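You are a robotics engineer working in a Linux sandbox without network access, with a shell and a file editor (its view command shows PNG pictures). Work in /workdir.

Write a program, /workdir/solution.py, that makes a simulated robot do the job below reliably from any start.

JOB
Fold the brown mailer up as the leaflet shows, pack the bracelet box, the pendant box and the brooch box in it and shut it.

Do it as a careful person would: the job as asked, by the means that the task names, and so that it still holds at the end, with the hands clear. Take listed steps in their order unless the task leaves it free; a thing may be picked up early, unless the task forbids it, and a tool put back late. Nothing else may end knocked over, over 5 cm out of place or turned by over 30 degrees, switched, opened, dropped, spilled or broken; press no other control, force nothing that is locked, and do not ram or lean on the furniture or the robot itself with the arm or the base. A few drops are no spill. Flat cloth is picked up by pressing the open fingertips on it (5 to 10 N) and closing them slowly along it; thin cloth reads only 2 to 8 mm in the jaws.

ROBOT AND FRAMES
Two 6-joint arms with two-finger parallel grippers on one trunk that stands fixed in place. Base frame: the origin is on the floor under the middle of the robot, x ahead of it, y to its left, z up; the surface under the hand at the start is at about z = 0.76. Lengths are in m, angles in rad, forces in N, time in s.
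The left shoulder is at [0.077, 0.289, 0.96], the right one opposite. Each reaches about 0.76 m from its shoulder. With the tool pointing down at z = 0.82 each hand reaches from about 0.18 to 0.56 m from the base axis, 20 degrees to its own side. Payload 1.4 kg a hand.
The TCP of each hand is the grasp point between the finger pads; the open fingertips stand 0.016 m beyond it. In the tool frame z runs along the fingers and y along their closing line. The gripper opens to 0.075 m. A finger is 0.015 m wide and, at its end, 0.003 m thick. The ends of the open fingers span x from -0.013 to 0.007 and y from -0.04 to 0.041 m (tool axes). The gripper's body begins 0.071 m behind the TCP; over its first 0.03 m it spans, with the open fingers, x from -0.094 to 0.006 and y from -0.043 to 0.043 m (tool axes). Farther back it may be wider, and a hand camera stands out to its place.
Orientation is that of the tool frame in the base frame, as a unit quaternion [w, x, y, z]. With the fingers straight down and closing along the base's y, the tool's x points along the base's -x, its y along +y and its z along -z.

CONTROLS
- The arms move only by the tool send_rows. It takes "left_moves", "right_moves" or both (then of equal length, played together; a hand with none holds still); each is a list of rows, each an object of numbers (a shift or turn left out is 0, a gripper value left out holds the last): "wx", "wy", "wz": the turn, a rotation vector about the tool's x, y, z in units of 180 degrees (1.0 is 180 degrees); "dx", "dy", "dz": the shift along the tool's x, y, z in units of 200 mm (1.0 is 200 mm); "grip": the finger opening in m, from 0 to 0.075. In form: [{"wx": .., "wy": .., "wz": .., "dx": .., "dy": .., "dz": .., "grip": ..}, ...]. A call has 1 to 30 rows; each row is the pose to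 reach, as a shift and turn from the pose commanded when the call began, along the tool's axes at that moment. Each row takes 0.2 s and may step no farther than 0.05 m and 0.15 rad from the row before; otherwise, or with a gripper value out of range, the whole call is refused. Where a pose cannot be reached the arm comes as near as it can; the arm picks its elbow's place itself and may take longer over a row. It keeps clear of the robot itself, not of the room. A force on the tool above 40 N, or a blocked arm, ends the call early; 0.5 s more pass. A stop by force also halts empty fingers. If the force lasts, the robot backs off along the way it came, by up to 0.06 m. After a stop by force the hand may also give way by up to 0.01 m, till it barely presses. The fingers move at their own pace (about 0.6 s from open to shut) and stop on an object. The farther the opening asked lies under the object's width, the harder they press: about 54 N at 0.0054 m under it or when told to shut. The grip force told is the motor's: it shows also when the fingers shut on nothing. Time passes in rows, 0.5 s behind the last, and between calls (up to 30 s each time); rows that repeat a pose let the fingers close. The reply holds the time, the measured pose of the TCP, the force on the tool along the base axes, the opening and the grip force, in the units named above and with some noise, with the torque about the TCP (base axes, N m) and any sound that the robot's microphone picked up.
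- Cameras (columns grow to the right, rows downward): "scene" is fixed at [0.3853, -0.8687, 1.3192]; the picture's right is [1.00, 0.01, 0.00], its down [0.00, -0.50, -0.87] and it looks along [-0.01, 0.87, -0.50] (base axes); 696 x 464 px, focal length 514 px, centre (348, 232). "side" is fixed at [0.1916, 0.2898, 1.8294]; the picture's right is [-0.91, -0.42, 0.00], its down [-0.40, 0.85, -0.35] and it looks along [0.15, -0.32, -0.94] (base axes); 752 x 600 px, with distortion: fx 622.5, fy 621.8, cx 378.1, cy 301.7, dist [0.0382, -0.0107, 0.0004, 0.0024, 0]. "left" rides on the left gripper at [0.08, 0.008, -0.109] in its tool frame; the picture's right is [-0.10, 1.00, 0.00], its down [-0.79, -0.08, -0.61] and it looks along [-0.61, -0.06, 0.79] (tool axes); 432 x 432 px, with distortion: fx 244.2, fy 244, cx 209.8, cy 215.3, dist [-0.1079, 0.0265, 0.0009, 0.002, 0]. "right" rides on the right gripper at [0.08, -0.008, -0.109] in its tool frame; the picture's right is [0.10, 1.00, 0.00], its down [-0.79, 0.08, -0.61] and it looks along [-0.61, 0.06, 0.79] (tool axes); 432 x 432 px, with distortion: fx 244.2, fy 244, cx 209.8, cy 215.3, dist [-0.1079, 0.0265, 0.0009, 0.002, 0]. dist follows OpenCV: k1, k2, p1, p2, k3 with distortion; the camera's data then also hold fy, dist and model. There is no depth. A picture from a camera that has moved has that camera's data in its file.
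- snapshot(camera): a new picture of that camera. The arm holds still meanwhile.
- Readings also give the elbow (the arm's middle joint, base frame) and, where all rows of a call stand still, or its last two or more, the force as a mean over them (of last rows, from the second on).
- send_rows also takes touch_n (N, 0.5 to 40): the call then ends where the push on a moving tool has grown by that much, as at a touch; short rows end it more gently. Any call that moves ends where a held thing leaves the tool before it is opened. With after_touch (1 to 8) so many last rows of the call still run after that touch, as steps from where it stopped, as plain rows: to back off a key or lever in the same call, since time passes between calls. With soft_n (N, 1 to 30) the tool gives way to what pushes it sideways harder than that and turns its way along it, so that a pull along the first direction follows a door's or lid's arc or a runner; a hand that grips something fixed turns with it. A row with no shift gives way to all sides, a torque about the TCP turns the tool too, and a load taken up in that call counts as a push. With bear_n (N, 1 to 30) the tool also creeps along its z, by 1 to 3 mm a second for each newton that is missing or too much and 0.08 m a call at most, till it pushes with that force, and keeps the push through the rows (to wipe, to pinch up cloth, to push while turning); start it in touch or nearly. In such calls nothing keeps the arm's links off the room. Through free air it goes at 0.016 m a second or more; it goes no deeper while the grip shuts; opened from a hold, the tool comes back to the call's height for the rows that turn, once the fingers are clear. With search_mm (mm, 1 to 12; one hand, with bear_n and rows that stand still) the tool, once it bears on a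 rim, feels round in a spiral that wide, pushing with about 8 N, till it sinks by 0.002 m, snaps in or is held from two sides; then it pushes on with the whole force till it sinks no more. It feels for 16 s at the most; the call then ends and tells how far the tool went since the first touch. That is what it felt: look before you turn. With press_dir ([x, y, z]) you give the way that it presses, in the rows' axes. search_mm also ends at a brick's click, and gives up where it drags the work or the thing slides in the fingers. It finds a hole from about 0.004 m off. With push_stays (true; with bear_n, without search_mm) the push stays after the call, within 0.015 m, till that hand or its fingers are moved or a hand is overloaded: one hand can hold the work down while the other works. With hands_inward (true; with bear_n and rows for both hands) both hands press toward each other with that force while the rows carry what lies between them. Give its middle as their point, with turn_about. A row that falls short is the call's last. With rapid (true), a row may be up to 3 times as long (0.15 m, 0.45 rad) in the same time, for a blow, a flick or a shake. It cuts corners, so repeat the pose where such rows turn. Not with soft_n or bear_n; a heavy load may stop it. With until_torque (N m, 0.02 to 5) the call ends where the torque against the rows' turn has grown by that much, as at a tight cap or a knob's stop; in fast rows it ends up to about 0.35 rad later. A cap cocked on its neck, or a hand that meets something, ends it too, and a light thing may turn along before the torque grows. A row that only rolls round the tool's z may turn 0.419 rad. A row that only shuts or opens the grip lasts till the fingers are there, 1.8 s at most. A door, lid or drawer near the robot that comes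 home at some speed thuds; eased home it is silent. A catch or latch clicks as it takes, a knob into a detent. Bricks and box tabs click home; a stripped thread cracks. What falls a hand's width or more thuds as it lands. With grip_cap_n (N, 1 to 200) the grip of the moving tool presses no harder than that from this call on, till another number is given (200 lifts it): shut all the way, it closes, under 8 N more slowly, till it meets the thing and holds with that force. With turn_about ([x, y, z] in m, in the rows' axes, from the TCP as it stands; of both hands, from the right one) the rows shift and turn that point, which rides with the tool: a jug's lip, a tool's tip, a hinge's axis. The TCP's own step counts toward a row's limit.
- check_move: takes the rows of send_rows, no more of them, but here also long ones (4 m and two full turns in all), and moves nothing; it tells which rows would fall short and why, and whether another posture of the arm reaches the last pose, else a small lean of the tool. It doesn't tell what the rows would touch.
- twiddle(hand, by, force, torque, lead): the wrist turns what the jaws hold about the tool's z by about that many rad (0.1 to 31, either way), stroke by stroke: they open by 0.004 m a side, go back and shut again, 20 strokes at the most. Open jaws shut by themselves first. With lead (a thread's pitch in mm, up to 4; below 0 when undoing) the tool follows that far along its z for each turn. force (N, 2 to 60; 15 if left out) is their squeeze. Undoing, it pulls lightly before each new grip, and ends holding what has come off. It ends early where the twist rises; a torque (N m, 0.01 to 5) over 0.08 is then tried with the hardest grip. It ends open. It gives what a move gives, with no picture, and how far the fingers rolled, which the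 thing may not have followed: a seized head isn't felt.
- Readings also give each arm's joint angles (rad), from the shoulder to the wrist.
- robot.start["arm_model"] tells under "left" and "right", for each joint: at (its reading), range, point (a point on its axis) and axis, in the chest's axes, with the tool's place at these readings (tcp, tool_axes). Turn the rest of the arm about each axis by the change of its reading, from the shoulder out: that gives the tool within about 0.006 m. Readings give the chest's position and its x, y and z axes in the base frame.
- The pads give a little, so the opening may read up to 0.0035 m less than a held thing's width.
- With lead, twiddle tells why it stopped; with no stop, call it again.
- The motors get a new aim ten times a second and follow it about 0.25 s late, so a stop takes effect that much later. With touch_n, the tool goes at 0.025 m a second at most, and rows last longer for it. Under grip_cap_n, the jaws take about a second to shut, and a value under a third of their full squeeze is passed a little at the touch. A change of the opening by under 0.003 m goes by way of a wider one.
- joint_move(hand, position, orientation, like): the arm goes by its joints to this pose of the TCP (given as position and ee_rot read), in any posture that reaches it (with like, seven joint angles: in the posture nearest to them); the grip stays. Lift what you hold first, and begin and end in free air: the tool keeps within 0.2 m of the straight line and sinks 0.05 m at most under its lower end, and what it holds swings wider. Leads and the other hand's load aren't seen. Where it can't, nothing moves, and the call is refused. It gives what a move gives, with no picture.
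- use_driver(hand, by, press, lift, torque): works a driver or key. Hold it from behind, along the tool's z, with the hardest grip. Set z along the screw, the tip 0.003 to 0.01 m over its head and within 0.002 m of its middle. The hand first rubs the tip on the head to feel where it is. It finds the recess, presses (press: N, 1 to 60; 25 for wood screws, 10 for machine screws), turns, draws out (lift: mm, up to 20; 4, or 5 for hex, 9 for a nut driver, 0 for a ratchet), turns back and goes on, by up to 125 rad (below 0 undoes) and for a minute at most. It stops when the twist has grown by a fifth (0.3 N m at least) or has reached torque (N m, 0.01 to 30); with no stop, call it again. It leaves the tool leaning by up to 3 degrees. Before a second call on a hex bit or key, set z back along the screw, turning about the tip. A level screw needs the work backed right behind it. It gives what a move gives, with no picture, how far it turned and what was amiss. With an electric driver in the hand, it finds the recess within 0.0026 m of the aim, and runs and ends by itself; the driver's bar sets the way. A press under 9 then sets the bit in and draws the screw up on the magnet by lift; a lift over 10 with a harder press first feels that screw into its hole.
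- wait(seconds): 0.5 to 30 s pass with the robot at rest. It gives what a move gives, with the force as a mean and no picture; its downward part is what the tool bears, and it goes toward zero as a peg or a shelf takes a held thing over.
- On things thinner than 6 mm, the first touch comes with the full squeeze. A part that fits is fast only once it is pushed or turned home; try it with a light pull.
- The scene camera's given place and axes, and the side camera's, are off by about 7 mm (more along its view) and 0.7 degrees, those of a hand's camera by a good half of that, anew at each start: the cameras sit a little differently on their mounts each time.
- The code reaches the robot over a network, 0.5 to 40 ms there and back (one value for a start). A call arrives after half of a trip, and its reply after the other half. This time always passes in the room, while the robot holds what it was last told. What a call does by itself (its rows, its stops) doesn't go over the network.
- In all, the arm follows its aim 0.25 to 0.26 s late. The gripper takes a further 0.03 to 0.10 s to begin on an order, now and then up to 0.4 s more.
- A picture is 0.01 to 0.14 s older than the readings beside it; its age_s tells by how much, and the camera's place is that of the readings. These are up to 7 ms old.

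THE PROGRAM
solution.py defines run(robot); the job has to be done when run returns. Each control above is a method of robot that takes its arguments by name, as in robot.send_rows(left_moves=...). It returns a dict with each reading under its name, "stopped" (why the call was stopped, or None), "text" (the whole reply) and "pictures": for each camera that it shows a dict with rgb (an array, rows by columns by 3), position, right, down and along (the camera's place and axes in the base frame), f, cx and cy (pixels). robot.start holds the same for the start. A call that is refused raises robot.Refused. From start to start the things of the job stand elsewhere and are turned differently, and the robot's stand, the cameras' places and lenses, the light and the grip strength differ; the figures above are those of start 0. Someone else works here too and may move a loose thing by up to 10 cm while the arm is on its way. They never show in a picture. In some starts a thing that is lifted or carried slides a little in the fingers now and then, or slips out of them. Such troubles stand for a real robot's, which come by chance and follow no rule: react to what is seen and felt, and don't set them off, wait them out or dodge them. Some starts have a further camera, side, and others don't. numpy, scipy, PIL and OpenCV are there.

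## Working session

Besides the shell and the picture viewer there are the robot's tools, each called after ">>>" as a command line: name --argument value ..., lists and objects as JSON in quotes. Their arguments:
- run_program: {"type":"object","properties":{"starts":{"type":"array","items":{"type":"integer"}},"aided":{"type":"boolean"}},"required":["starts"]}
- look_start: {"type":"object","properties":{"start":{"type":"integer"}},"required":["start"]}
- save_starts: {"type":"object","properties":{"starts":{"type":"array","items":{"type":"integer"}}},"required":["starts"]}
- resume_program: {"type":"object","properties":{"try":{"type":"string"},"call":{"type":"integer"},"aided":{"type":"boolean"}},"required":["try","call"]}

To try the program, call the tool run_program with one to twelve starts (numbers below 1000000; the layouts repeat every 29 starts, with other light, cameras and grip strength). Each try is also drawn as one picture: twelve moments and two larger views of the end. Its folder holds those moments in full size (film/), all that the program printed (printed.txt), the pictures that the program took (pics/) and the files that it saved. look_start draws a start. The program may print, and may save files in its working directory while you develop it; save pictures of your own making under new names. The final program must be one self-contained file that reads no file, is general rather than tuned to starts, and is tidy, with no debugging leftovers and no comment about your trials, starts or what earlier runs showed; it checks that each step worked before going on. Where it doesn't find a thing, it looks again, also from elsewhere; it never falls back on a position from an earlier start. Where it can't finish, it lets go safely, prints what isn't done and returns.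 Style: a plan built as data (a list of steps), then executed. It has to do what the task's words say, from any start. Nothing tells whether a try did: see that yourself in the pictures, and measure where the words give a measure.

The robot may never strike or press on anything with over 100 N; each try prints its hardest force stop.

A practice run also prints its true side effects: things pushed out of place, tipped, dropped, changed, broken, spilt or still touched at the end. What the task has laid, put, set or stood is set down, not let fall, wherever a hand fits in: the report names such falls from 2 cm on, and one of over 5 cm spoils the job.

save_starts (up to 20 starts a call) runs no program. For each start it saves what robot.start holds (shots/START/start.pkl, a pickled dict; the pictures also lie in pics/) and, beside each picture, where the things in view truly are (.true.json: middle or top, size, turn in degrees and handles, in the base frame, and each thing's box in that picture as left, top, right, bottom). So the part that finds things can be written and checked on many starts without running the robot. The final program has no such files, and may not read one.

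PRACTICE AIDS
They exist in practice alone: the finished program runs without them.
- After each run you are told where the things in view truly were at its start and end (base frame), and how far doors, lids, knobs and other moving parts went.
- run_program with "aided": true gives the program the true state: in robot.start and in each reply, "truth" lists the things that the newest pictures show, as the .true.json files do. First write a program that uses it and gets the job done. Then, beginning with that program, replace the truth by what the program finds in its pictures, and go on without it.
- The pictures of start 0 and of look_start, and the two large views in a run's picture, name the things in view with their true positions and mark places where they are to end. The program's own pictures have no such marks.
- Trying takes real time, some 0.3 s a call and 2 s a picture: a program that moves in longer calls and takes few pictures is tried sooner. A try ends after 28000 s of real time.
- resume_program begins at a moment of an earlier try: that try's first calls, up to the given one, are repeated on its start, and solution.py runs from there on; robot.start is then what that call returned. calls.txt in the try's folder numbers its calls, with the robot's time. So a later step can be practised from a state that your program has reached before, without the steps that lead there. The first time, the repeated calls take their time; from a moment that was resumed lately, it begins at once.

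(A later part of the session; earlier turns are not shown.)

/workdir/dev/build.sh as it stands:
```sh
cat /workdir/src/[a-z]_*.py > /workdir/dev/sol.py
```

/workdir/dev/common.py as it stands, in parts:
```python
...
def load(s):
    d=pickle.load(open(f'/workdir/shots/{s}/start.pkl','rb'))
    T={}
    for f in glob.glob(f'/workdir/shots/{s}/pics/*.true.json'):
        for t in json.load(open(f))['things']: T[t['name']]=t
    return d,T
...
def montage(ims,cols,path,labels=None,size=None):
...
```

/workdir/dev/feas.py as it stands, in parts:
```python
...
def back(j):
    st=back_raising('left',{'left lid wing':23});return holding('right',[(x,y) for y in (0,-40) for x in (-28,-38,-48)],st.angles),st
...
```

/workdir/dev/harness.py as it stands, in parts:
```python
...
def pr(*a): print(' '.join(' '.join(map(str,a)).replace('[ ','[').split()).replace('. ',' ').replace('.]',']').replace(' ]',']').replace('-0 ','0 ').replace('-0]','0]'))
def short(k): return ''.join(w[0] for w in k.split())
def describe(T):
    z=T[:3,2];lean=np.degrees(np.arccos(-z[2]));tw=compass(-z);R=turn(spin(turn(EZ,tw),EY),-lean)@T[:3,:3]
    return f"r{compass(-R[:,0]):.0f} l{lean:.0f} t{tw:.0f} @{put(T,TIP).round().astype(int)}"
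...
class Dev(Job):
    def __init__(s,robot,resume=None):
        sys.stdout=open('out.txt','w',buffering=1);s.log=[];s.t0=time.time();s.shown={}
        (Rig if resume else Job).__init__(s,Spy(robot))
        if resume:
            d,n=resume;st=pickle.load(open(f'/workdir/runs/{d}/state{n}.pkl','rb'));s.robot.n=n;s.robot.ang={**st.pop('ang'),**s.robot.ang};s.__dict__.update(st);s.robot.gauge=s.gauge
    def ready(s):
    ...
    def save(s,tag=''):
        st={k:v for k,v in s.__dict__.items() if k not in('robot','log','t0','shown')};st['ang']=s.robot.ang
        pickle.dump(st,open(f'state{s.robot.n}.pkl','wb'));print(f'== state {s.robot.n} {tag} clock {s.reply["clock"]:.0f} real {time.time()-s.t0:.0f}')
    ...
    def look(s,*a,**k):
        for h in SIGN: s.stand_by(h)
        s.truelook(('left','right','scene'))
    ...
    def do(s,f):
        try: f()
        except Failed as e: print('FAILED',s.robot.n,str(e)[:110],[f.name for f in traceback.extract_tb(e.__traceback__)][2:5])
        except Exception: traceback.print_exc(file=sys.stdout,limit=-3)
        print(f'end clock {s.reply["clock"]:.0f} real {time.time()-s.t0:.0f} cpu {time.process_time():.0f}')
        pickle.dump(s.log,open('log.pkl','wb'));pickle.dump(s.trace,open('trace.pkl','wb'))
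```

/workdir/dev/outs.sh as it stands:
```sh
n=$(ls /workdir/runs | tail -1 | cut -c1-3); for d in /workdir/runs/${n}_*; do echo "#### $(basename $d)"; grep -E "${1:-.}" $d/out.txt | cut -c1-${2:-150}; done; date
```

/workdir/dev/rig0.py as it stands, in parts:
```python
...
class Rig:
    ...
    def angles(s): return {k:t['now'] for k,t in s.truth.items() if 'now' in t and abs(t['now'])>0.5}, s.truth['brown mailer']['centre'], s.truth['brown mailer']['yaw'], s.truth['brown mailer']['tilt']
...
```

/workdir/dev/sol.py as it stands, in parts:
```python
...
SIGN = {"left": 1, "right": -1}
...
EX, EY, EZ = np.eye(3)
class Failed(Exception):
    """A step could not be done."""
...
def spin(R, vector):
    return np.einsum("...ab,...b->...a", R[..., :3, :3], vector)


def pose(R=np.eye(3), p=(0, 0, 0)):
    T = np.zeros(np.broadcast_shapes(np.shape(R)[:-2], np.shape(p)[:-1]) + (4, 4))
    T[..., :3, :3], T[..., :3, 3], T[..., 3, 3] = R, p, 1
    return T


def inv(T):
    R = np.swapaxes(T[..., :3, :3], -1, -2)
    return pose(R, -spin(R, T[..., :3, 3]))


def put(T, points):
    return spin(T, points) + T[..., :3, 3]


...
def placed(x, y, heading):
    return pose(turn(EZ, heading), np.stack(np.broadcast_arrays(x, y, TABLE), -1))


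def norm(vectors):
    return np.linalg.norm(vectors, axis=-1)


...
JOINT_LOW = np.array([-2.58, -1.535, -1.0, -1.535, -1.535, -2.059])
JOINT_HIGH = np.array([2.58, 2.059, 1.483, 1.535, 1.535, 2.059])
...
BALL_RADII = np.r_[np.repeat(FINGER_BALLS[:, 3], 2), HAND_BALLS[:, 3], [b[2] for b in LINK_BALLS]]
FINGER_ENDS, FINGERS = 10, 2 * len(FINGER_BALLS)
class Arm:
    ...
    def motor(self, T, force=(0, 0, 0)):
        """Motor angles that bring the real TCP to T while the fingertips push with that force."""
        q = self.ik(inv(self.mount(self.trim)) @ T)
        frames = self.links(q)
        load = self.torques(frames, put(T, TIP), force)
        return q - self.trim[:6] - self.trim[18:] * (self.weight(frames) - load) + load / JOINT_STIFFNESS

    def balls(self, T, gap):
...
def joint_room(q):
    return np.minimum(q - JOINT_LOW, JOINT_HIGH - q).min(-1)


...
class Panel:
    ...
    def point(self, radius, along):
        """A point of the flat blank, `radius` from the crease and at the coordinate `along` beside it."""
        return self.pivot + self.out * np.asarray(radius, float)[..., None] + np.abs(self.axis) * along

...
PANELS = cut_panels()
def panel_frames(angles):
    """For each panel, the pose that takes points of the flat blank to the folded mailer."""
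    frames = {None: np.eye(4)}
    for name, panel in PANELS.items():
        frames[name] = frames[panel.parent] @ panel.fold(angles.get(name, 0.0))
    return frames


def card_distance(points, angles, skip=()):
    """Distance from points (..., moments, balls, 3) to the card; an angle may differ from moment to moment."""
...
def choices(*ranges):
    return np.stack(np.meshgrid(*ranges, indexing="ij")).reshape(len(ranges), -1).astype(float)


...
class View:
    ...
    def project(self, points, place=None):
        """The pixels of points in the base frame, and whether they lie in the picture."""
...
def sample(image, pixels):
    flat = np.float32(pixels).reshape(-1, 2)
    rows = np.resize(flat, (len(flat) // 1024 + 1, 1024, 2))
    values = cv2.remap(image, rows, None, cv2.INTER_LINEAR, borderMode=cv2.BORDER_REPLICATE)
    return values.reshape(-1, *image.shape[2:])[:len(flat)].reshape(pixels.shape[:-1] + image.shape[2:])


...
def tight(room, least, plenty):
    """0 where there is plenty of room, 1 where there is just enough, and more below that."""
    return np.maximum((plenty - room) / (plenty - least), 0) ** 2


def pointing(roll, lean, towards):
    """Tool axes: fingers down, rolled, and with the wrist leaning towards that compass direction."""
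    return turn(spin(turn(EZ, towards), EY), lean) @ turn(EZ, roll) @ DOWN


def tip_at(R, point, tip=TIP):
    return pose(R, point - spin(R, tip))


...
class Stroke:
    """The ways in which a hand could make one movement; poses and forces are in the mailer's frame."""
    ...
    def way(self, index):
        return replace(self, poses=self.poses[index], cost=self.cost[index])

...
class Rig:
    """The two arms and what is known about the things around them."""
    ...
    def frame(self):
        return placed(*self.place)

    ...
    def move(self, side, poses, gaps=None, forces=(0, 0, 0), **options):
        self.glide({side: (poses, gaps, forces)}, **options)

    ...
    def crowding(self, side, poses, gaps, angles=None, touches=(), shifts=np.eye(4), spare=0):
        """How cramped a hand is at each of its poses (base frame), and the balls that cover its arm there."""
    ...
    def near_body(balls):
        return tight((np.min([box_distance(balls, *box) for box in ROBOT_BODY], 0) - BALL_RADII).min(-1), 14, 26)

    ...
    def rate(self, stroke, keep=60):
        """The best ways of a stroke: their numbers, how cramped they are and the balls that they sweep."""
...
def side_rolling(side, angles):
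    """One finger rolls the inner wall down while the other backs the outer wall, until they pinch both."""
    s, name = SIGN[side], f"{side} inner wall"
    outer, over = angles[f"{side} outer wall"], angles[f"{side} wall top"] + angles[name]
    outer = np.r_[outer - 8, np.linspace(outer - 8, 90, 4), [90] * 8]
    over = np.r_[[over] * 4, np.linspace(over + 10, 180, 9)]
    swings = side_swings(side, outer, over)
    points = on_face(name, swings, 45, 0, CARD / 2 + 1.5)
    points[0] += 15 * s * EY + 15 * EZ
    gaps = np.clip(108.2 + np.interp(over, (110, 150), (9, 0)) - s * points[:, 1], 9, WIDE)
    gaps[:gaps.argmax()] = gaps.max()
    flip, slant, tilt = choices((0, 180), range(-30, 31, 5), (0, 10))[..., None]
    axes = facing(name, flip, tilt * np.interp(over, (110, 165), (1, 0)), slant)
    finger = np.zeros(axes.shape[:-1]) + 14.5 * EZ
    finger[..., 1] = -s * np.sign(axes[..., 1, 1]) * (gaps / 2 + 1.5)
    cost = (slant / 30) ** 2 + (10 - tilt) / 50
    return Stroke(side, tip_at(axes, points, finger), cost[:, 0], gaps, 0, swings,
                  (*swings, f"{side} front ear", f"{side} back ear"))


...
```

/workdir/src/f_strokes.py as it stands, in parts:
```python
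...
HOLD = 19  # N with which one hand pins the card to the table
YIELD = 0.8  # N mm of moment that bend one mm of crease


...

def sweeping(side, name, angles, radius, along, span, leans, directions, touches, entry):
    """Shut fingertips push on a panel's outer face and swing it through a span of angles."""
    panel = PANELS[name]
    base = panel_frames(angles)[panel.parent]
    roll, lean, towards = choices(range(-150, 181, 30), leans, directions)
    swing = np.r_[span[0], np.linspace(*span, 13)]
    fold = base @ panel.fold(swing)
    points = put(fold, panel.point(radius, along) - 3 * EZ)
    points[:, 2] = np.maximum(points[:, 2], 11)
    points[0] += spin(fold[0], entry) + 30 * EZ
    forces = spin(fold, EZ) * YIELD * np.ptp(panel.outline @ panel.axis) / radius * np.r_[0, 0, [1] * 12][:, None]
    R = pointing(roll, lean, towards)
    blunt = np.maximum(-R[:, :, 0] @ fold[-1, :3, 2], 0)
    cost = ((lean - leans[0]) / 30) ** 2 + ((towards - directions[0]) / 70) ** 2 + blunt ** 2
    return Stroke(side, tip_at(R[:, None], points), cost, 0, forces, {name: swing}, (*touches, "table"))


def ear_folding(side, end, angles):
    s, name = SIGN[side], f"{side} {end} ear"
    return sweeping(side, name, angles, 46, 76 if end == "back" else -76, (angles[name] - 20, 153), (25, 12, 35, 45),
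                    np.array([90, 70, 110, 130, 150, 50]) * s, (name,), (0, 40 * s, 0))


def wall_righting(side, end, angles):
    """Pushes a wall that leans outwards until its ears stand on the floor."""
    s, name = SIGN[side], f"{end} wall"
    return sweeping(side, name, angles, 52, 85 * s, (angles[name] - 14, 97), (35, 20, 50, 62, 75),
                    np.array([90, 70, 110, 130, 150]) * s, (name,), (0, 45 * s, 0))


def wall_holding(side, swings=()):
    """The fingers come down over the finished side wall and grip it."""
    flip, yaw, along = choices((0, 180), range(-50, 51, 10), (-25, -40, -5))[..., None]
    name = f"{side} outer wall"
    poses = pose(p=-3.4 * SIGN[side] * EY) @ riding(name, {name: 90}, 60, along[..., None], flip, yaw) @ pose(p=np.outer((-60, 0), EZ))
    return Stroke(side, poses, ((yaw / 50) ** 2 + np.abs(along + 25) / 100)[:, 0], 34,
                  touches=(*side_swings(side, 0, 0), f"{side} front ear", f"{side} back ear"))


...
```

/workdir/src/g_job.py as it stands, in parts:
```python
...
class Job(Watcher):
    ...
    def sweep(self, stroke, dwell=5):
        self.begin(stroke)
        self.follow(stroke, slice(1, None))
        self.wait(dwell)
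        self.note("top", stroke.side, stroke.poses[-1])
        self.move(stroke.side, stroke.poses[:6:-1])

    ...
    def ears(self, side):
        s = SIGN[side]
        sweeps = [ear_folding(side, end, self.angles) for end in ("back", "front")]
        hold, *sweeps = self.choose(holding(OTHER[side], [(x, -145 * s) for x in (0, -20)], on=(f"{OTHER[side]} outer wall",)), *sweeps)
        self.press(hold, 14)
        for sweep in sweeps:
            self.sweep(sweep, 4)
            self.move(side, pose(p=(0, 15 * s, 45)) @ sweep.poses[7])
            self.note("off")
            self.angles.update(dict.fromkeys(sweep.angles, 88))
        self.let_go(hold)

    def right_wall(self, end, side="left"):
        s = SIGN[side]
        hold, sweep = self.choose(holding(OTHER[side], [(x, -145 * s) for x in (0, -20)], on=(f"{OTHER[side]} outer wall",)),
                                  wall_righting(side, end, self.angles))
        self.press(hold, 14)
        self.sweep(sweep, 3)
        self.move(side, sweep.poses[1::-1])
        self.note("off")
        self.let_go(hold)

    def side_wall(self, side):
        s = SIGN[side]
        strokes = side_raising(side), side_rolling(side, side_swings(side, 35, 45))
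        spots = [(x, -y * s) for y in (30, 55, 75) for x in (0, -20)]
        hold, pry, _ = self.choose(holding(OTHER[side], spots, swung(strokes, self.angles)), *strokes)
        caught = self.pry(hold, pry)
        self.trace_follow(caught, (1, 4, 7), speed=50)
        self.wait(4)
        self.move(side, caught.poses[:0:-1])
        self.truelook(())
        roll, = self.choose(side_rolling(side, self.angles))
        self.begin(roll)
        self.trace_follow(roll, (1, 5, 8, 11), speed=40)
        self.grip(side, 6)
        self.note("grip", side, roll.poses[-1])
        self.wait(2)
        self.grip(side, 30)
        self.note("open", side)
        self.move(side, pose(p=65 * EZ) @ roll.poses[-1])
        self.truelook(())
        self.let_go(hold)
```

View /workdir/runs/046_start24/film.png

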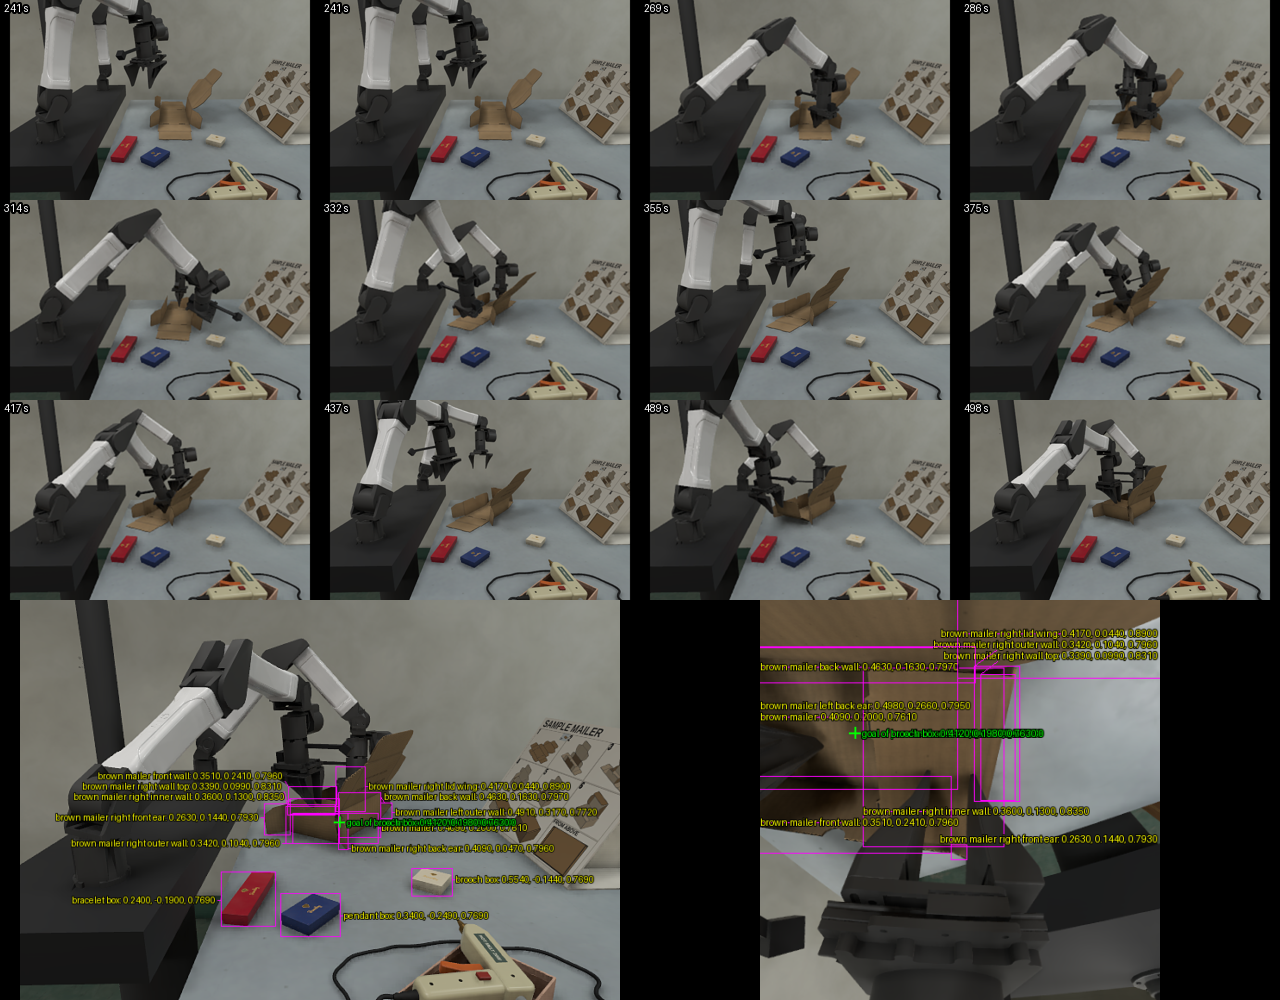

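```bash
cd /workdir; grep -v 'look$' runs/046_start24/out.txt | cut -c1-200 | head -24; cd dev; cat tr.py; sed -n 125,180p ../runs/046_start24/calls.txt | cut -c1-130 | head -30
```

```text
  plan 0.00 0.08 r r-45 l0 t-180 @[   0 -145    3] | l r90 l25 t110 @[108 126  11] | l r-60 l25 t90 @[-103  132   13]
139 top l tip[46 66 15] F[1 0 0] lag[1.2 0.5 0.8] fw=92.8 rfe=-33.8 lfe=-30.6 bw=83.4 rbe=-37.7 lbe=152.0 llw=3.6 l=-31.2
141 off lbe=87.6
144 top l tip[-51 67 10] F[0 -1 0] lag[-8.4 1.6 -0.7] fw=115.6 lfe=-7.0 lwt=1.0 off[16.4 -2.8 -5.7]
146 off fw=97.0 lfe=-6.1 off[20 -2.2 -7.2]
153 look fw=93.0 lfe=-6.8 bw=82.6 l=-29.7
  plan 0.01 0.46 l r90 l0 t-180 @[  0 145   3] | r r150 l45 t-90 @[ 108 -127   11] | r r-30 l25 t-90 @[-105 -130   13]
162 top r tip[76 -80 25] F[-3 23 -13] lag[31.9 -14.4 11.4] fw=91.4 low=3.2 bw=69.9 rbe=-62.2 lbe=88.3 l=-25.0 rlw=-6.4 off[-42.2 72.9 -14] e13 TILT 3
164 off low=0.9 bw=77.6 rbe=-43.1 lbe=87.5 rlw=-1.4 off[-56.1 65.1 -20.9] e5 TILT 1
167 top r tip[-40 -75 7] F[-1 8 -2] lag[2.7 -9.3 -3.7] row=-6.0 low=3.7 bw=82.1 rbe=-61.9 rlw=1.4 off[-56.5 65.3 -21.5] e21 TILT 4
169 off row=-0.4 low=0.1 rbe=-42.4 off[-57 64 -21.6]
176 look l=-25.9
== state 176 ears clock 355 real 241
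{'fw': 91.4, 'bw': 82.4, 'l': -25.9, 'lfe': -7.2, 'lbe': 87.7, 'llw': 3.5, 'rfe': -33.6, 'rbe': -42.1}
  plan 0.02 1.51 r r0 l28 t-120 @[  0 -30   4] | l r1 l21 t164 @[ -6 236   3] | l r0 l5 t-180 @[ -3 224  79]
191 nick -1.4
193 pry l tip[-8 216 58] F[-1 -4 0] lag[-2.1 -4.6 -1.4] lfe=-11.6 low=10.4 lwt=11.7 liw=10.9
194 m4 l tip[-8 143 123] F[-2 -3 -1] lag[-2.4 -0.3 -0.7] fw=87.9 lfe=-24.1 low=44.8 lwt=26.7 liw=12.9 rbe=-41.6
195 m7 l tip[-7 53 125] F[0 -2 -1] lag[-1.1 2.3 -0.9] fw=82.2 low=80.5 lwt=43.2
196 mNone l tip[-7 33 76] F[0 -2 -5] lag[-0.9 2 1.7] lfe=-37.0 low=82.0 lwt=72.7 bw=82.8 liw=34.9 lbe=88.3 l=-26.8
198 look fw=81.4 lfe=-14.1 low=13.5 lwt=20.4 liw=10.8 lbe=87.6
  plan 0.00 0.31 l r0 l10 t-180 @[ -3 254  33]
200 m5 l tip[-4 111 112] F[0 0 -1] lag[-0.9 1.6 -0.9] lfe=-19.4 low=43.2 lwt=47.7 liw=18.6
201 m8 l tip[-2 91 78] F[0 0 -2] lag[0.5 2.1 2.2] low=41.3 lwt=77.0 liw=28.2
import pickle,sys
from sol import *
np.set_printoptions(precision=2,suppress=True,linewidth=200)
t=pickle.load(open(f'../runs/{sys.argv[1]}/trace.pkl','rb'))
for a,r in t[-int(sys.argv[2]):]:
    print(r['clock'],*[f"{h[0]} aim{Arm(h).ik(a[h])} q{np.array(r[h+'_joint angles'])} F{r[h+'_force']}" for h in SIGN],[(k,v) for k,v in r.items() if 'reach' in k])
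125 238.4 s send_rows
126 241.3 s send_rows
127 241.3 s snapshot
128 241.4 s snapshot
129 241.4 s snapshot
130 246.8 s send_rows
131 248.3 s send_rows
132 249.4 s send_rows
133 250.6 s send_rows
134 251.7 s send_rows
135 253.0 s send_rows
136 254.1 s send_rows
137 259.8 s send_rows
138 264.1 s send_rows
139 268.6 s wait
140 270.8 s send_rows
141 272.1 s send_rows
142 276.9 s send_rows
143 281.2 s send_rows
144 285.7 s wait
145 287.8 s send_rows
146 289.1 s send_rows
147 290.3 s send_rows
148 291.4 s send_rows
149 293.5 s send_rows
150 297.5 s send_rows
151 297.5 s snapshot
152 297.5 s snapshot
153 297.5 s snapshot
154 304.0 s send_rows
```

```bash
cd /workdir; python3 - <<'E'
import re
p='src/f_strokes.py';t=open(p).read()
a=t.index('def sweeping(');b=t.index('def wall_holding(')
t=t[:a]+'''def ear_folding(side, end, angles):
    """Shut fingertips swing an ear far inwards; they push low down, so that its wall is not bent back."""
    name, ahead = f"{side} {end} ear", 1 if end == "back" else -1
    swing = np.r_[angles[name] - 22, np.linspace(angles[name] - 22, 153, 13)]
    heights = np.interp(swing, (30, 90), (22, 11))
    frames = panel_frames({**angles, name: swing})[name]
    points = put(frames, PANELS[name].point(46, ahead * (65 + heights[:, None])) - 3 * EZ)
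    points[:, 2] = np.maximum(points[:, 2], 11)
    roll, lean, first, last = choices(range(-150, 181, 30), (15, 25, 35, 45), (-60, -45, -30), (0, 20, 40, 60))[..., None]
    towards = SIGN[side] * (90 + ahead * (first + (last - first) * np.interp(swing, (-20, 120), (0, 1))))
    poses = tip_at(pointing(roll, lean, towards), points)
    poses[:, 0] = poses[:, 0] @ pose(p=-60 * EZ)
    forces = spin(frames, EZ) * np.r_[0, 0, [1.2] * 12][:, None]
    return Stroke(side, poses, (((lean - 22) / 40) ** 2 + (last - first) / 200)[:, 0], 0, forces,
                  {name: np.maximum(swing + 12, angles[name])}, ("table",))


'''+t[b:]
t=t.replace("YIELD = 0.8  # N mm of moment that bend one mm of crease\n","")
open(p,'w').write(t)
p='src/g_job.py';t=open(p).read()
a=t.index('    def right_wall(');b=t.index('    def side_wall(')
t=t[:a]+t[b:]
t=t.replace("self.move(side, pose(p=(0, 15 * s, 45)) @ sweep.poses[7])","self.move(side, sweep.poses[7] @ pose(p=-60 * EZ))")
open(p,'w').write(t)
E
cat > solution.py <<'E'
import sys; sys.path.insert(0,'/workdir/dev')
from harness import *
def run(robot):
    j=Dev(robot,('044_start24',129))
    def f():
        for h in SIGN: j.ears(h);j.look()
        j.save('ears');j.show()
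        j.need(*[(f'{h} {e} ear',75,110) for h in SIGN for e in ('front','back')])
        for h in SIGN: j.side_wall(h);j.look();j.save('side');j.need((h+' outer wall',80,100))
    j.do(f)
E
cat >> dev/harness.py <<'E'
    def show(s): pr(s.place,' '.join(f'{short(k)}={v:.0f}' for k,v in s.angles.items() if abs(v)>2))
    def need(s,*c):
        for k,lo,hi in c:
            if not lo<=s.angles[k]<=hi and not os.getcwd().startswith('/tmp'): raise Failed(f'{k} is {s.angles[k]}')
E
sh dev/build.sh; python3 dev/try.py 24 | cut -c1-200
```

```text
FAILED 129 there is no room for the hands ['ears', 'choose', 'choose']
end clock 241 real 2 cpu 2
 robot time 0
```

```bash
cd /workdir/dev; cat > why.py <<'E'
from harness import *
import common
np.set_printoptions(precision=1,suppress=True,linewidth=200)
def rig(d,n):
    class R: start=common.load(0)[0]
    j=Rig(R());st=pickle.load(open(f'/workdir/runs/{d}/state{n}.pkl','rb'));j.__dict__.update(st);return j
def why(j,st,top=1):
    ways,cr,_=j.rate(st)
    for w,c in list(zip(ways,cr))[:top]:
        s=st.way(w);arm=j.arms[s.side];P=j.frame@s.poses;q=arm.motor(P,spin(j.frame,s.forces))
        room=np.minimum(q-JOINT_LOW,JOINT_HIGH-q);m,k=np.unravel_index(room.argmin(),room.shape)
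        o=f'cramp {c:.2f} cost {s.cost:.2f} {describe(s.poses[min(1,len(P)-1)])} -> {describe(s.poses[-1])} joint{k} m{m} {room.min():.2f}'
        B=arm.balls(P,s.gaps);L=put(inv(j.frame),B);A={**j.angles,**s.angles}
        for name in PANELS:
            d=card_distance(L,A,[p for p in PANELS if p!=name])-BALL_RADII
            if name in s.touches: d[...,:FINGERS]=99
            m,k=np.unravel_index(d.argmin(),d.shape)
            if d.min()<6: o+=f' | {short(name)} m{m} b{k} {d.min():.0f}'
        pr(o,'body %.1f'%j.near_body(B).max())
E
python3 - <<'E'
from why import *
j=rig('044_start24',129)
for h in SIGN:
    for e in ('back','front'): why(j,ear_folding(h,e,j.angles))
E
```

```text
cramp 17.44 cost 0.28 r-120 l15 t60 @[110 125 16] -> r-120 l15 t110 @[44 65 14] joint5 m5 -0.10 | l m1 b38 -9 | tf m1 b38 -7 | lbe m5 b9 -5 | llw m2 b29 -14 body 0.0
cramp 0.01 cost 0.36 r-90 l35 t120 @[-104 131 24] -> r-90 l35 t70 @[-43 65 11] joint5 m0 0.16 body 0.0
cramp 37.13 cost 0.28 r180 l15 t-60 @[110 -126 16] -> r180 l15 t-110 @[44 -65 14] joint5 m0 -0.46 | l m13 b35 1 | rbe m1 b13 -6 | rlw m1 b24 -13 body 0.0
cramp 0.01 cost 0.36 r90 l35 t-120 @[-105 -128 24] -> r90 l35 t-70 @[-43 -65 11] joint2 m0 0.73 body 0.0
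```

```bash
cd /workdir/dev; python3 - <<'E'
from why import *
j=rig('044_start24',129)
for lid in (-31,-8):
  j.angles['lid']=lid
  for side in SIGN:
    name=f'{side} back ear'
    for swing in (np.array([-58,-38.,-18]),np.array([0,45.]),np.array([100,153.])):
        frames=panel_frames({**j.angles,name:swing})[name]
        points=put(frames,PANELS[name].point(46,65+np.interp(swing,(30,90),(26,11))[:,None])-3*EZ)
        roll,lean,tw=choices(range(-165,181,15),(15,25,35,45,55,65),range(0,161,15))[...,None]
        poses=tip_at(pointing(roll,lean,tw*SIGN[side]+0*swing),points)
        arm=j.arms[side];P=j.frame@poses
        c=tight(joint_room(arm.motor(P)).min(1),.02,.14)+j.crowding(side,P,0,{name:np.maximum(swing+12,-38)},('table',))[0].max(1)
        o=np.argsort(c+lean[:,0]/500)[:5]
        pr(lid,side,swing[0],(c<.5).sum(),*[f'r{roll[i,0]:.0f} l{lean[i,0]:.0f} t{tw[i,0]:.0f}:{c[i]:.1f}' for i in o])
E
```

```text
-31 left -58.0 0 r0 l65 t105:2.6 r-15 l65 t105:2.6 r15 l65 t105:2.8 r-30 l65 t105:2.9 r120 l35 t75:3.5
-31 left 0.0 58 r90 l15 t45:0.0 r60 l25 t75:0.0 r75 l25 t75:0.0 r90 l25 t75:0.0 r15 l35 t90:0.0
-31 left 100.0 165 r75 l15 t135:0.0 r75 l15 t150:0.0 r90 l15 t120:0.0 r90 l15 t150:0.0 r105 l15 t135:0.0
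-31 right -58.0 0 r-75 l45 t75:2.1 r-75 l35 t75:2.4 r0 l65 t105:2.6 r15 l65 t105:2.6 r-75 l25 t75:2.8
-31 right 0.0 76 r-75 l25 t60:0.0 r-60 l25 t75:0.0 r-75 l25 t75:0.0 r-15 l35 t90:0.0 r-30 l35 t75:0.0
-31 right 100.0 155 r150 l15 t120:0.0 r150 l15 t135:0.0 r135 l15 t120:0.0 r135 l15 t135:0.0 r135 l25 t105:0.0
-8 left -58.0 0 r0 l65 t105:2.6 r-15 l65 t105:2.6 r15 l65 t105:2.8 r-30 l65 t105:2.9 r30 l15 t105:3.1
-8 left 0.0 42 r75 l25 t75:0.0 r15 l35 t90:0.0 r30 l35 t90:0.0 r45 l35 t90:0.0 r60 l45 t90:0.0
-8 left 100.0 102 r105 l15 t150:0.0 r-105 l25 t120:0.0 r75 l25 t150:0.0 r90 l25 t135:0.0 r105 l25 t135:0.0
-8 right -58.0 0 r-75 l45 t75:2.6 r0 l65 t105:2.6 r15 l65 t105:2.6 r-15 l65 t105:2.8 r30 l65 t105:2.9
-8 right 0.0 65 r-75 l25 t75:0.0 r-60 l25 t75:0.0 r-30 l35 t75:0.0 r-15 l35 t90:0.0 r-45 l35 t75:0.0
-8 right 100.0 101 r105 l25 t105:0.0 r120 l25 t135:0.0 r120 l25 t120:0.0 r105 l25 t120:0.0 r120 l25 t105:0.0
```

```bash
cd /workdir; python3 - <<'E'
p='src/f_strokes.py';t=open(p).read()
a=t.index('def ear_folding(');b=t.index('def wall_holding(')
t=t[:a]+'''def ear_folding(side, end, angles):
    """Shut fingers swing an ear far inwards; they push low down, so that its wall is not bent back."""
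    name, ahead = f"{side} {end} ear", 1 if end == "back" else -1
    start = angles[name] - 26
    swing = np.r_[start, np.linspace(start, 153, 13)]
    radii, heights = np.interp(swing, (-60, 0), (62, 46)), np.interp(swing, (-30, 30, 90), (22, 18, 11))
    frames = panel_frames({**angles, name: swing})[name]
    points = put(frames, PANELS[name].point(radii, ahead * (65 + heights[:, None])) - 3 * EZ)
    points[:, 2] = np.maximum(points[:, 2], 11)
    roll, lean, first, more = choices(range(-150, 181, 15), (20, 30, 40, 50, 60), range(-45, 16, 15), (0, 25))[..., None]
    towards = SIGN[side] * (90 + ahead * (first + more * np.interp(swing, (0, 120), (0, 1))))
    poses = tip_at(pointing(roll, lean, towards), points)
    poses[:, 0] = poses[:, 0] @ pose(p=-60 * EZ)
    pushed = np.r_[[angles[name]] * 2, (swing + np.interp(swing, (0, 90), (40, 12)))[2:]]
    return Stroke(side, poses, (((lean - 30) / 40) ** 2 + ((first + 30) / 60) ** 2 + (25 - more) / 200)[:, 0], 0,
                  spin(frames, EZ) * np.r_[0, 0, [1.2] * 12][:, None], {name: pushed}, ("table",))


'''+t[b:]
open(p,'w').write(t)
E
sh dev/build.sh; cd dev; python3 - <<'E'
from why import *
j=rig('044_start24',129)
for lid,bw in ((-31,83),(-8,90)):
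  j.angles.update({'lid':lid,'back wall':bw})
  for h in SIGN:
    for e in ('back','front'): why(j,ear_folding(h,e,j.angles))
E
```

```text
cramp 0.57 cost 0.62 r75 l20 t105 @[126 129 15] -> r75 l20 t130 @[44 65 14] joint2 m0 0.30 | lbe m1 b10 3 | llw m0 b10 5 body 0.0
cramp 0.01 cost 0.00 r30 l30 t120 @[-118 136 24] -> r30 l30 t95 @[-43 65 11] joint2 m1 0.67 body 0.0
cramp 0.33 cost 0.25 r-60 l30 t-90 @[125 -130 15] -> r-60 l30 t-115 @[44 -65 14] joint2 m1 0.20 | rbe m1 b11 6 | rlw m13 b29 5 body 0.0
cramp 0.01 cost 0.00 r-30 l30 t-120 @[-120 -134 25] -> r-30 l30 t-95 @[-43 -65 11] joint5 m1 0.65 body 0.0
cramp 0.18 cost 0.81 r60 l50 t105 @[124 129 22] -> r60 l50 t130 @[43 65 11] joint2 m0 0.10 body 0.0
cramp 0.00 cost 0.06 r75 l30 t105 @[-118 136 24] -> r75 l30 t80 @[-43 65 11] joint3 m11 0.71 body 0.0
cramp 0.46 cost 0.62 r-60 l40 t-105 @[123 -130 22] -> r-60 l40 t-130 @[43 -65 11] joint5 m13 0.23 | rbe m1 b11 5 | rlw m1 b35 4 body 0.0
cramp 0.03 cost 0.06 r-45 l40 t-120 @[-120 -134 25] -> r-45 l40 t-95 @[-43 -65 11] joint5 m1 0.38 body 0.0
```

>>> resume_program --try "044_start24" --call 129 --aided true

```text
start 24: the program ran to its end; ended at 435 s after 87 calls; force stops 0; side effects: none; picture: runs/047_start24/film.png
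truly, at the start (base frame, m): brown mailer middle [0.396, 0.149, 0.761], turned -69.0 degrees; bracelet box middle [0.24, -0.19, 0.769], turned 79.0 degrees; brown mailer inside top [0.399, 0.151, 0.763], turned -69.0 degrees; pendant box middle [0.34, -0.249, 0.769], turned 52.0 degrees; brooch box middle [0.554, -0.144, 0.769], turned -35.0 degrees; brown mailer front wall middle [0.3, 0.114, 0.761], turned to 0.0 degrees (shut 90.0, open 0.0); brown mailer right front ear middle [0.349, -0.012, 0.761], turned to -0.0 degrees (shut 90.0, open 0.0); brown mailer left front ear middle [0.254, 0.241, 0.761], turned to -0.0 degrees (shut 90.0, open 0.0); brown mailer right outer wall middle [0.446, 0.015, 0.761], turned to 0.0 degrees (shut 90.0, open 0.0); brown mailer left outer wall middle [0.345, 0.284, 0.761], turned to 0.0 degrees (shut 90.0, open 0.0); brown mailer right wall top middle [0.46, -0.022, 0.761], turned to 0.0 degrees (shut 90.0, open 0.0); brown mailer left wall top middle [0.331, 0.321, 0.761], turned to 0.0 degrees (shut 90.0, open 0.0); brown mailer right inner wall middle [0.473, -0.058, 0.761], turned to 0.0 degrees (shut 90.0, open 0.0); brown mailer back wall middle [0.491, 0.185, 0.761], turned to -0.0 degrees (shut 90.0, open 0.0); brown mailer left inner wall middle [0.318, 0.357, 0.761], turned to 0.0 degrees (shut 90.0, open 0.0); brown mailer right back ear middle [0.537, 0.058, 0.761], turned to 0.0 degrees (shut 90.0, open 0.0)
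truly, at the end (base frame, m): brown mailer middle [0.442, 0.135, 0.761], turned -87.0 degrees; bracelet box middle [0.24, -0.19, 0.769], turned 79.0 degrees; brown mailer inside top [0.446, 0.135, 0.763], turned -87.0 degrees; pendant box middle [0.34, -0.249, 0.769], turned 52.0 degrees; brooch box middle [0.554, -0.144, 0.769], turned -35.0 degrees; brown mailer left wall top middle [0.435, 0.287, 0.82], turned to 40.4 degrees (shut 90.0, open 0.0); brown mailer left inner wall middle [0.436, 0.255, 0.838], turned to 64.6 degrees (shut 90.0, open 0.0); brown mailer right front ear middle [0.409, 0.028, 0.796], turned to 90.0 degrees (shut 90.0, open 0.0); brown mailer left front ear middle [0.4, 0.238, 0.796], turned to 89.7 degrees (shut 90.0, open 0.0); brown mailer left outer wall middle [0.436, 0.265, 0.789], turned to 51.1 degrees (shut 90.0, open 0.0); brown mailer right inner wall middle [0.452, -0.086, 0.762], turned to -0.0 degrees (shut 90.0, open 0.0); brown mailer right wall top middle [0.45, -0.048, 0.762], turned to 0.3 degrees (shut 90.0, open 0.0); brown mailer left lid wing middle [0.531, 0.263, 0.891], turned to 3.5 degrees (shut 90.0, open 0.0); brown mailer right outer wall middle [0.448, -0.009, 0.762], turned to 0.2 degrees (shut 90.0, open 0.0); brown mailer right lid wing middle [0.543, 0.016, 0.891], turned to 0.1 degrees (shut 90.0, open 0.0); brown mailer left back ear middle [0.473, 0.242, 0.795], turned to 88.2 degrees (shut 90.0, open 0.0)
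truly, parts that move: brown mailer front wall turns from 90 (shut) to 0 (open) degrees: 0 at the start, 0 to 92.8 on the way, 88.7 at the end; brown mailer right front ear turns from 90 (shut) to 0 (open) degrees: -0 at the start, -33.8 to 156.3 on the way, 90 at the end; brown mailer left front ear turns from 90 (shut) to 0 (open) degrees: -0 at the start, -30.6 to 157.3 on the way, 89.7 at the end; brown mailer right outer wall turns from 90 (shut) to 0 (open) degrees: 0 at the start, 0 to 0.3 on the way, 0.2 at the end; brown mailer left outer wall turns from 90 (shut) to 0 (open) degrees: 0 at the start, 0 to 90.2 on the way, 51.1 at the end; brown mailer right wall top turns from 90 (shut) to 0 (open) degrees: 0 at the start, 0 to 0.4 on the way, 0.3 at the end; brown mailer left wall top turns from 90 (shut) to 0 (open) degrees: 0 at the start, 0 to 73.1 on the way, 40.4 at the end; brown mailer right inner wall turns from 90 (shut) to 0 (open) degrees: 0 at the start, 0 to 0 on the way, -0 at the end
```

```bash
cd /workdir; cat > dev/o.sh <<'E'
sh /workdir/dev/outs.sh "${1:-.}" ${2:-170} | grep -v 'look$' | grep -v '  plan 0.[0-4]'
E
sh dev/o.sh
```

```text
#### 047_start24
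  plan 0.69 1.33 r r-45 l0 t-180 @[   0 -145    3] | l r75 l20 t105 @[126 129  14] | l r30 l30 t120 @[-118  136   24]
139 top l tip[47 66 15] F[1 0 -1] lag[2.2 0.7 0.7] fw=92.8 rfe=-33.8 lfe=-30.6 bw=84.3 rbe=-37.7 lbe=152.7 llw=3.6 l=-31.2
141 off lbe=88.2
144 top l tip[-45 67 10] F[-1 -1 0] lag[-2.5 1.2 -0.9] fw=88.2 lfe=157.3
146 off lfe=90.8
153 look bw=83.0 l=-30.1
164 top r tip[46 -66 14] F[0 0 0] lag[1.3 -1 0.6] rbe=156.6
166 off rbe=90.6
169 top r tip[-46 -66 11] F[-1 0 0] lag[-2.6 -1.1 -0.6] rfe=156.3
171 off rfe=90.2
== state 178 ears clock 356 real 213
[424.6 141 -2.7] fw=89 bw=83 l=-30 lfe=91 lbe=88 llw=4 rfe=90 rbe=91
193 nick -2.4 bw=92.0 rbe=93.2 off[8.1 -0.3 2.8]
195 pry l tip[-7 217 64] F[-1 -1 0] lag[-0.6 -5.4 0.6] low=13.0 lwt=8.5 liw=7.9 off[7.7 -0.6 3]
196 m4 l tip[-7 144 125] F[-1 -2 0] lag[-0.5 -0.8 0.3] low=49.5 lwt=18.6 liw=9.6 off[7.6 -0.7 3]
197 m7 l tip[-6 53 127] F[-1 -2 -1] lag[-0.4 1.1 0.4] low=90.1 lwt=23.7 liw=12.6 off[7.6 -0.7 3]
198 mNone l tip[-6 32 79] F[1 0 -3] lag[0.2 -0.5 3.7] lwt=68.6 liw=31.8 rbe=95.3 lbe=89.6 off[7.7 -0.6 3]
200 look low=17.5 lwt=46.8 liw=18.2 rbe=96.6
202 m5 l tip[-4 93 85] F[1 -1 -1] lag[-1.4 1.9 0.1] low=90.0 lwt=52.0 l=-29.4
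203 m8 l tip[-4 88 56] F[0 -2 -2] lag[-1 -1 2.2] lwt=68.0 bw=91.3 liw=41.8 rbe=98.0
204 m11 l tip[-3 95 34] F[0 1 -2] gap 26.8 lag[-0.3 -0.4 1.9] lwt=73.1 liw=82.3
205 mNone l tip[-3 105 28] F[0 0 -7] lag[0 -0.2 2.6] lfe=89.8 lwt=68.7 liw=111.3 rbe=99.5
206 grip l tip[-3 105 28] F[2 1 -6] gap 8.4 lag[0.1 -0.3 2.6]
208 open l tip[-2 104 28] F[0 1 -1] lwt=67.8 liw=98.0
209 look low=88.9 lwt=58.0 liw=88.5
216 look low=51.1 lwt=40.4 liw=64.6 rbe=90.6 lbe=88.2
== state 216 side clock 435 real 373
FAILED 216 left outer wall is 51.1 ['need']
end clock 435 real 373 cpu 8
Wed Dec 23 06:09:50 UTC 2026
```

```bash
cd /workdir; cat dev/common.py | head -50; ls runs/047_start24/film runs/047_start24/*.pkl; grep plan runs/047_start24/out.txt | tail -3
```

```text
import pickle, json, glob, numpy as np, cv2
def load(s):
    d=pickle.load(open(f'/workdir/shots/{s}/start.pkl','rb'))
    T={}
    for f in glob.glob(f'/workdir/shots/{s}/pics/*.true.json'):
        for t in json.load(open(f))['things']: T[t['name']]=t
    return d,T
def true_pose(T):
    """mailer x,y,heading from all listed parts"""
    c=np.array(T['brown mailer']['centre'][:2]); th=np.radians(T['brown mailer']['yaw']+90)
    return c[0],c[1],th
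def proj(p,X):
    R=np.array([p['right'],p['down'],p['along']]); Y=(X-np.array(p['position']))@R.T
    x=Y[...,0]/Y[...,2]; y=Y[...,1]/Y[...,2]
    k=p.get('dist',np.zeros(5)); r=x*x+y*y; a=1+k[0]*r+k[1]*r*r+k[4]*r**3
    xd=x*a+2*k[2]*x*y+k[3]*(r+2*x*x); yd=y*a+k[2]*(r+2*y*y)+2*k[3]*x*y
    return np.stack([p['f']*xd+p['cx'],p.get('fy',p['f'])*yd+p['cy']],-1)
def loadpic(path):
    p=json.load(open(path.replace('.png','.json')))
    p={k:(np.array(v) if isinstance(v,list) else v) for k,v in p.items()}
    p['rgb']=cv2.imread(path)[:,:,::-1].copy(); return p
def montage(ims,cols,path,labels=None,size=None):
    out=[]
    for i,a in enumerate(ims):
        a=np.ascontiguousarray(a)
        if size: a=cv2.resize(a,size,interpolation=cv2.INTER_AREA if size[0]<a.shape[1] else cv2.INTER_CUBIC)
        else: a=a.copy()
        if labels: cv2.putText(a,str(labels[i]),(4,16),0,0.55,(255,255,0),2)
        out.append(a)
    H=max(a.shape[0] for a in out);W=max(a.shape[1] for a in out)
    out=[np.pad(a,((0,H-a.shape[0]),(0,W-a.shape[1]),(0,0))) for a in out]
    while len(out)%cols: out.append(out[0]*0)
    cv2.imwrite('/workdir/tmp/'+path,np.vstack([np.hstack(out[i:i+cols]) for i in range(0,len(out),cols)])[:,:,::-1])
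def ray(p,uv):
    K=np.array([[p['f'],0,p['cx']],[0,p.get('fy',p['f']),p['cy']],[0,0,1]])
    x=cv2.undistortPoints(np.array(uv,float).reshape(-1,1,2),K,np.array(p.get('dist',np.zeros(5)),float)).reshape(-1,2)
    d=np.c_[x,np.ones(len(x))]@np.array([p['right'],p['down'],p['along']]);return d/np.linalg.norm(d,axis=1)[:,None]
def tri(obs):
    A=0;b=0
    for p,uv in obs:
        d=ray(p,uv)[0];P=np.eye(3)-np.outer(d,d);A=A+P;b=b+P@p['position']
    return np.linalg.solve(A,b)
def onz(p,uv,z):
    d=ray(p,uv);return p['position']+d*((z-p['position'][2])/d[:,2:])
np.set_printoptions(precision=4,suppress=True,linewidth=170)
runs/047_start24/log.pkl
runs/047_start24/state178.pkl
runs/047_start24/state216.pkl
runs/047_start24/trace.pkl

runs/047_start24/film:
00_241s.png
01_241s.png
02_268s.png
03_283s.png
04_297s.png
05_316s.png
06_355s.png
07_356s.png
08_375s.png
09_395s.png
10_435s.png
11_435s.png
  plan 0.40 0.65 l r90 l0 t-180 @[  0 145   3] | r r-60 l30 t-90 @[ 125 -130   15] | r r-45 l30 t-120 @[-122 -134   20]
  plan 0.00 0.11 r r-45 l15 t-120 @[  0 -30   3] | l r-0 l6 t90 @[ -6 236   3] | l r-0 l10 t90 @[ -3 223  74]
  plan 0.00 0.11 l r1 l14 t135 @[ -3 228  53]
```

```bash
cd /workdir/dev; python3 - <<'E'
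from why import *
import glob
# rectified top view of the left side flap from flat-blank hand pictures
ims=[]
for d in sorted(glob.glob('../runs/0[23]*_start24'))[::-1]:
    try: L=pickle.load(open(d+'/log.pkl','rb'))
    except Exception as e: continue
    V=[e for e in L if e['cam']=='left']
    if len(V)>=15: break
print(d,len(V),[k for k in vars(V[0]['view'])])
E
sed -n 1,75p ../src/c_vision.py
```

```text
../runs/033_start24 16 ['camera', 'pose', 'rgb', 'cast', 'focal', 'centre', 'lens', 'size', 'open', 'joints']
# ---------------------------------------------------------------- seeing

def choices(*ranges):
    return np.stack(np.meshgrid(*ranges, indexing="ij")).reshape(len(ranges), -1).astype(float)


def stated_pose(picture):
    u, _, v = np.linalg.svd(np.transpose([picture["right"], picture["down"], picture["along"]]))
    return pose(u @ v, np.multiply(picture["position"], 1000))


class View:
    """A picture and the pose of the camera that took it."""

    def __init__(self, camera, picture, place, robot_balls, cast):
        self.camera, self.pose, self.rgb, self.cast = camera, place, np.asarray(picture["rgb"], np.uint8), cast
        self.focal = np.array([picture["f"], picture.get("fy", picture["f"])])
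        self.centre = np.array([picture["cx"], picture["cy"]])
        self.lens = np.array(picture.get("dist", np.zeros(5)), float)
        self.size = np.array(self.rgb.shape[1::-1])
        self.open = np.ones(self.rgb.shape[:2], np.uint8)
        for ball in robot_balls:
            ahead = put(inv(place), ball[:3])
            if ahead[2] > ball[3] + 20 and norm(ahead[:2]) - ball[3] < 1.3 * ahead[2]:
                rim = ball[:3] + ball[3] * unit(choices(*[(-1, -.3, .3, 1)] * 3).T)
                cv2.fillConvexPoly(self.open, cv2.convexHull(self.project(rim)[0].astype(np.int32)), 0)
        if camera in SIGN:
            self.open[int(self.centre[1] + .36 * self.focal[1]):] = 0

    def project(self, points, place=None):
        """The pixels of points in the base frame, and whether they lie in the picture."""
        back = inv(self.pose if place is None else place)
        ahead = points @ np.swapaxes(back[..., :3, :3], -1, -2) + back[..., None, :3, 3]
        flat = np.clip(ahead[..., :2] / np.maximum(ahead[..., 2:], 1), -1.5, 1.5)
        k1, k2, p1, p2, k3 = self.lens
        r = (flat ** 2).sum(-1, keepdims=True)
        bent = flat * (1 + r * (k1 + r * (k2 + r * k3)) + 2 * flat @ [[p2], [p1]]) + r * (p2, p1)
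        pixels = bent * self.focal + self.centre
        return pixels, (ahead[..., 2] > 30) & (r[..., 0] < 2.1) & ((pixels > 3) & (pixels < self.size - 4)).all(-1)

    def colours(self, blur=.7):
        return cv2.GaussianBlur(np.float32(self.rgb) / np.float32(self.cast), (0, 0), blur)

    def table_cast(self):
        """The colour that the grey table has in this picture, scaled to a mean of 1."""
        pixels, inside = self.project(choices(range(200, 660, 10), range(-350, 450, 10), [TABLE]).T)
        colours = sample(self.colours(1.5), pixels[inside & (sample(self.open, pixels) > 0)]) + 1
        if len(colours) < 50:
            return self.cast
        colours = colours[colours.min(1) >= .6 * np.percentile(colours.min(1), 90)]
        warmth = colours[:, 0] / colours[:, 2]
        grey = np.median(colours[warmth < 1.12 * np.percentile(warmth, 15)], 0) * self.cast
        return grey / grey.mean()

    def brownness(self, blur=.7):
        """About 0.6 on card and about 0 on the table."""
        red, green, blue = np.moveaxis(np.log(self.colours(blur) + 8), -1, 0)
        return np.clip(np.minimum((red - green) / .33, (green - blue) / .45), 0, .65)


def sample(image, pixels):
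    flat = np.float32(pixels).reshape(-1, 2)
    rows = np.resize(flat, (len(flat) // 1024 + 1, 1024, 2))
    values = cv2.remap(image, rows, None, cv2.INTER_LINEAR, borderMode=cv2.BORDER_REPLICATE)
    return values.reshape(-1, *image.shape[2:])[:len(flat)].reshape(pixels.shape[:-1] + image.shape[2:])


def edge_marks(step=5):
    """Points along all cut edges and creases: their panel, place, outward direction and whether they are cut."""
    marks = []
    for number, (name, panel) in enumerate(PANELS.items()):
        children = [child for child in PANELS.values() if child.parent == name]
        for first, last, normal in zip(panel.outline, np.roll(panel.outline, -1, 0), panel.normals):
            count = int(norm(last - first) / step)
            for point in first + np.outer((np.arange(count) + .5) / max(count, 1), last - first):
```

View /workdir/runs/047_start24/film/08_375s.png

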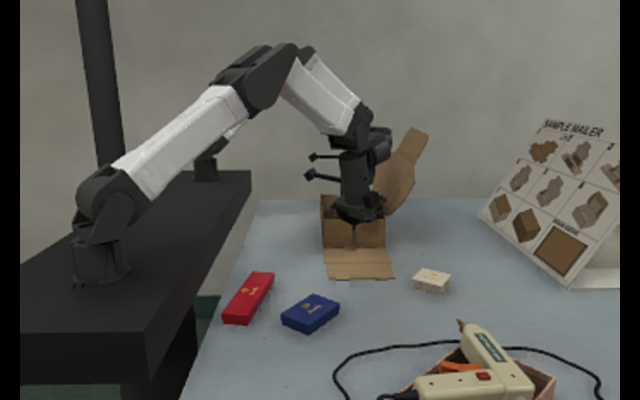

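```bash
cd /workdir/dev; python3 - <<'E'
from why import *
import glob
L=pickle.load(open('../runs/033_start24/log.pkl','rb'))
c=[pickle.load(open(f,'rb')) for f in glob.glob('cal/*.pkl')];c=[x for x in c if x['number']==24][0]
j=rig('044_start24',129)
def rect(x0,x1,y0,y1,z):
    X,Y=np.meshgrid(np.arange(x0,x1,.2),np.arange(y1,y0,-.2));P=put(placed(*c['place']),np.stack([X,Y,0*X+z],-1))
    acc=0;w=0
    for e in L[:34]:
        if e['cam'] in SIGN:
            v=e['view'];v.pose=j.arms[e['cam']].eye(v.joints);px,ins=v.project(P);ok=ins&(sample(v.open,px)>0)
            d=norm(v.pose[:3,3]-P.mean((0,1)));k=ok.all()*(200/d)**8
            acc=acc+k*sample(v.rgb,px).astype(float);w+=k
    im=np.clip(acc/w*1.4,0,255).astype(np.uint8)
    for y in range(y0+5,y1,5): cv2.putText(im,f'-{y}',(0,int((y1-y)*5)+4),0,.4,(255,255,0),1)
    return im
common.montage([rect(-80,80,240,270,2),rect(-80,80,90,120,2.8)],1,'a.png')
E
```

```text
(no output)
```

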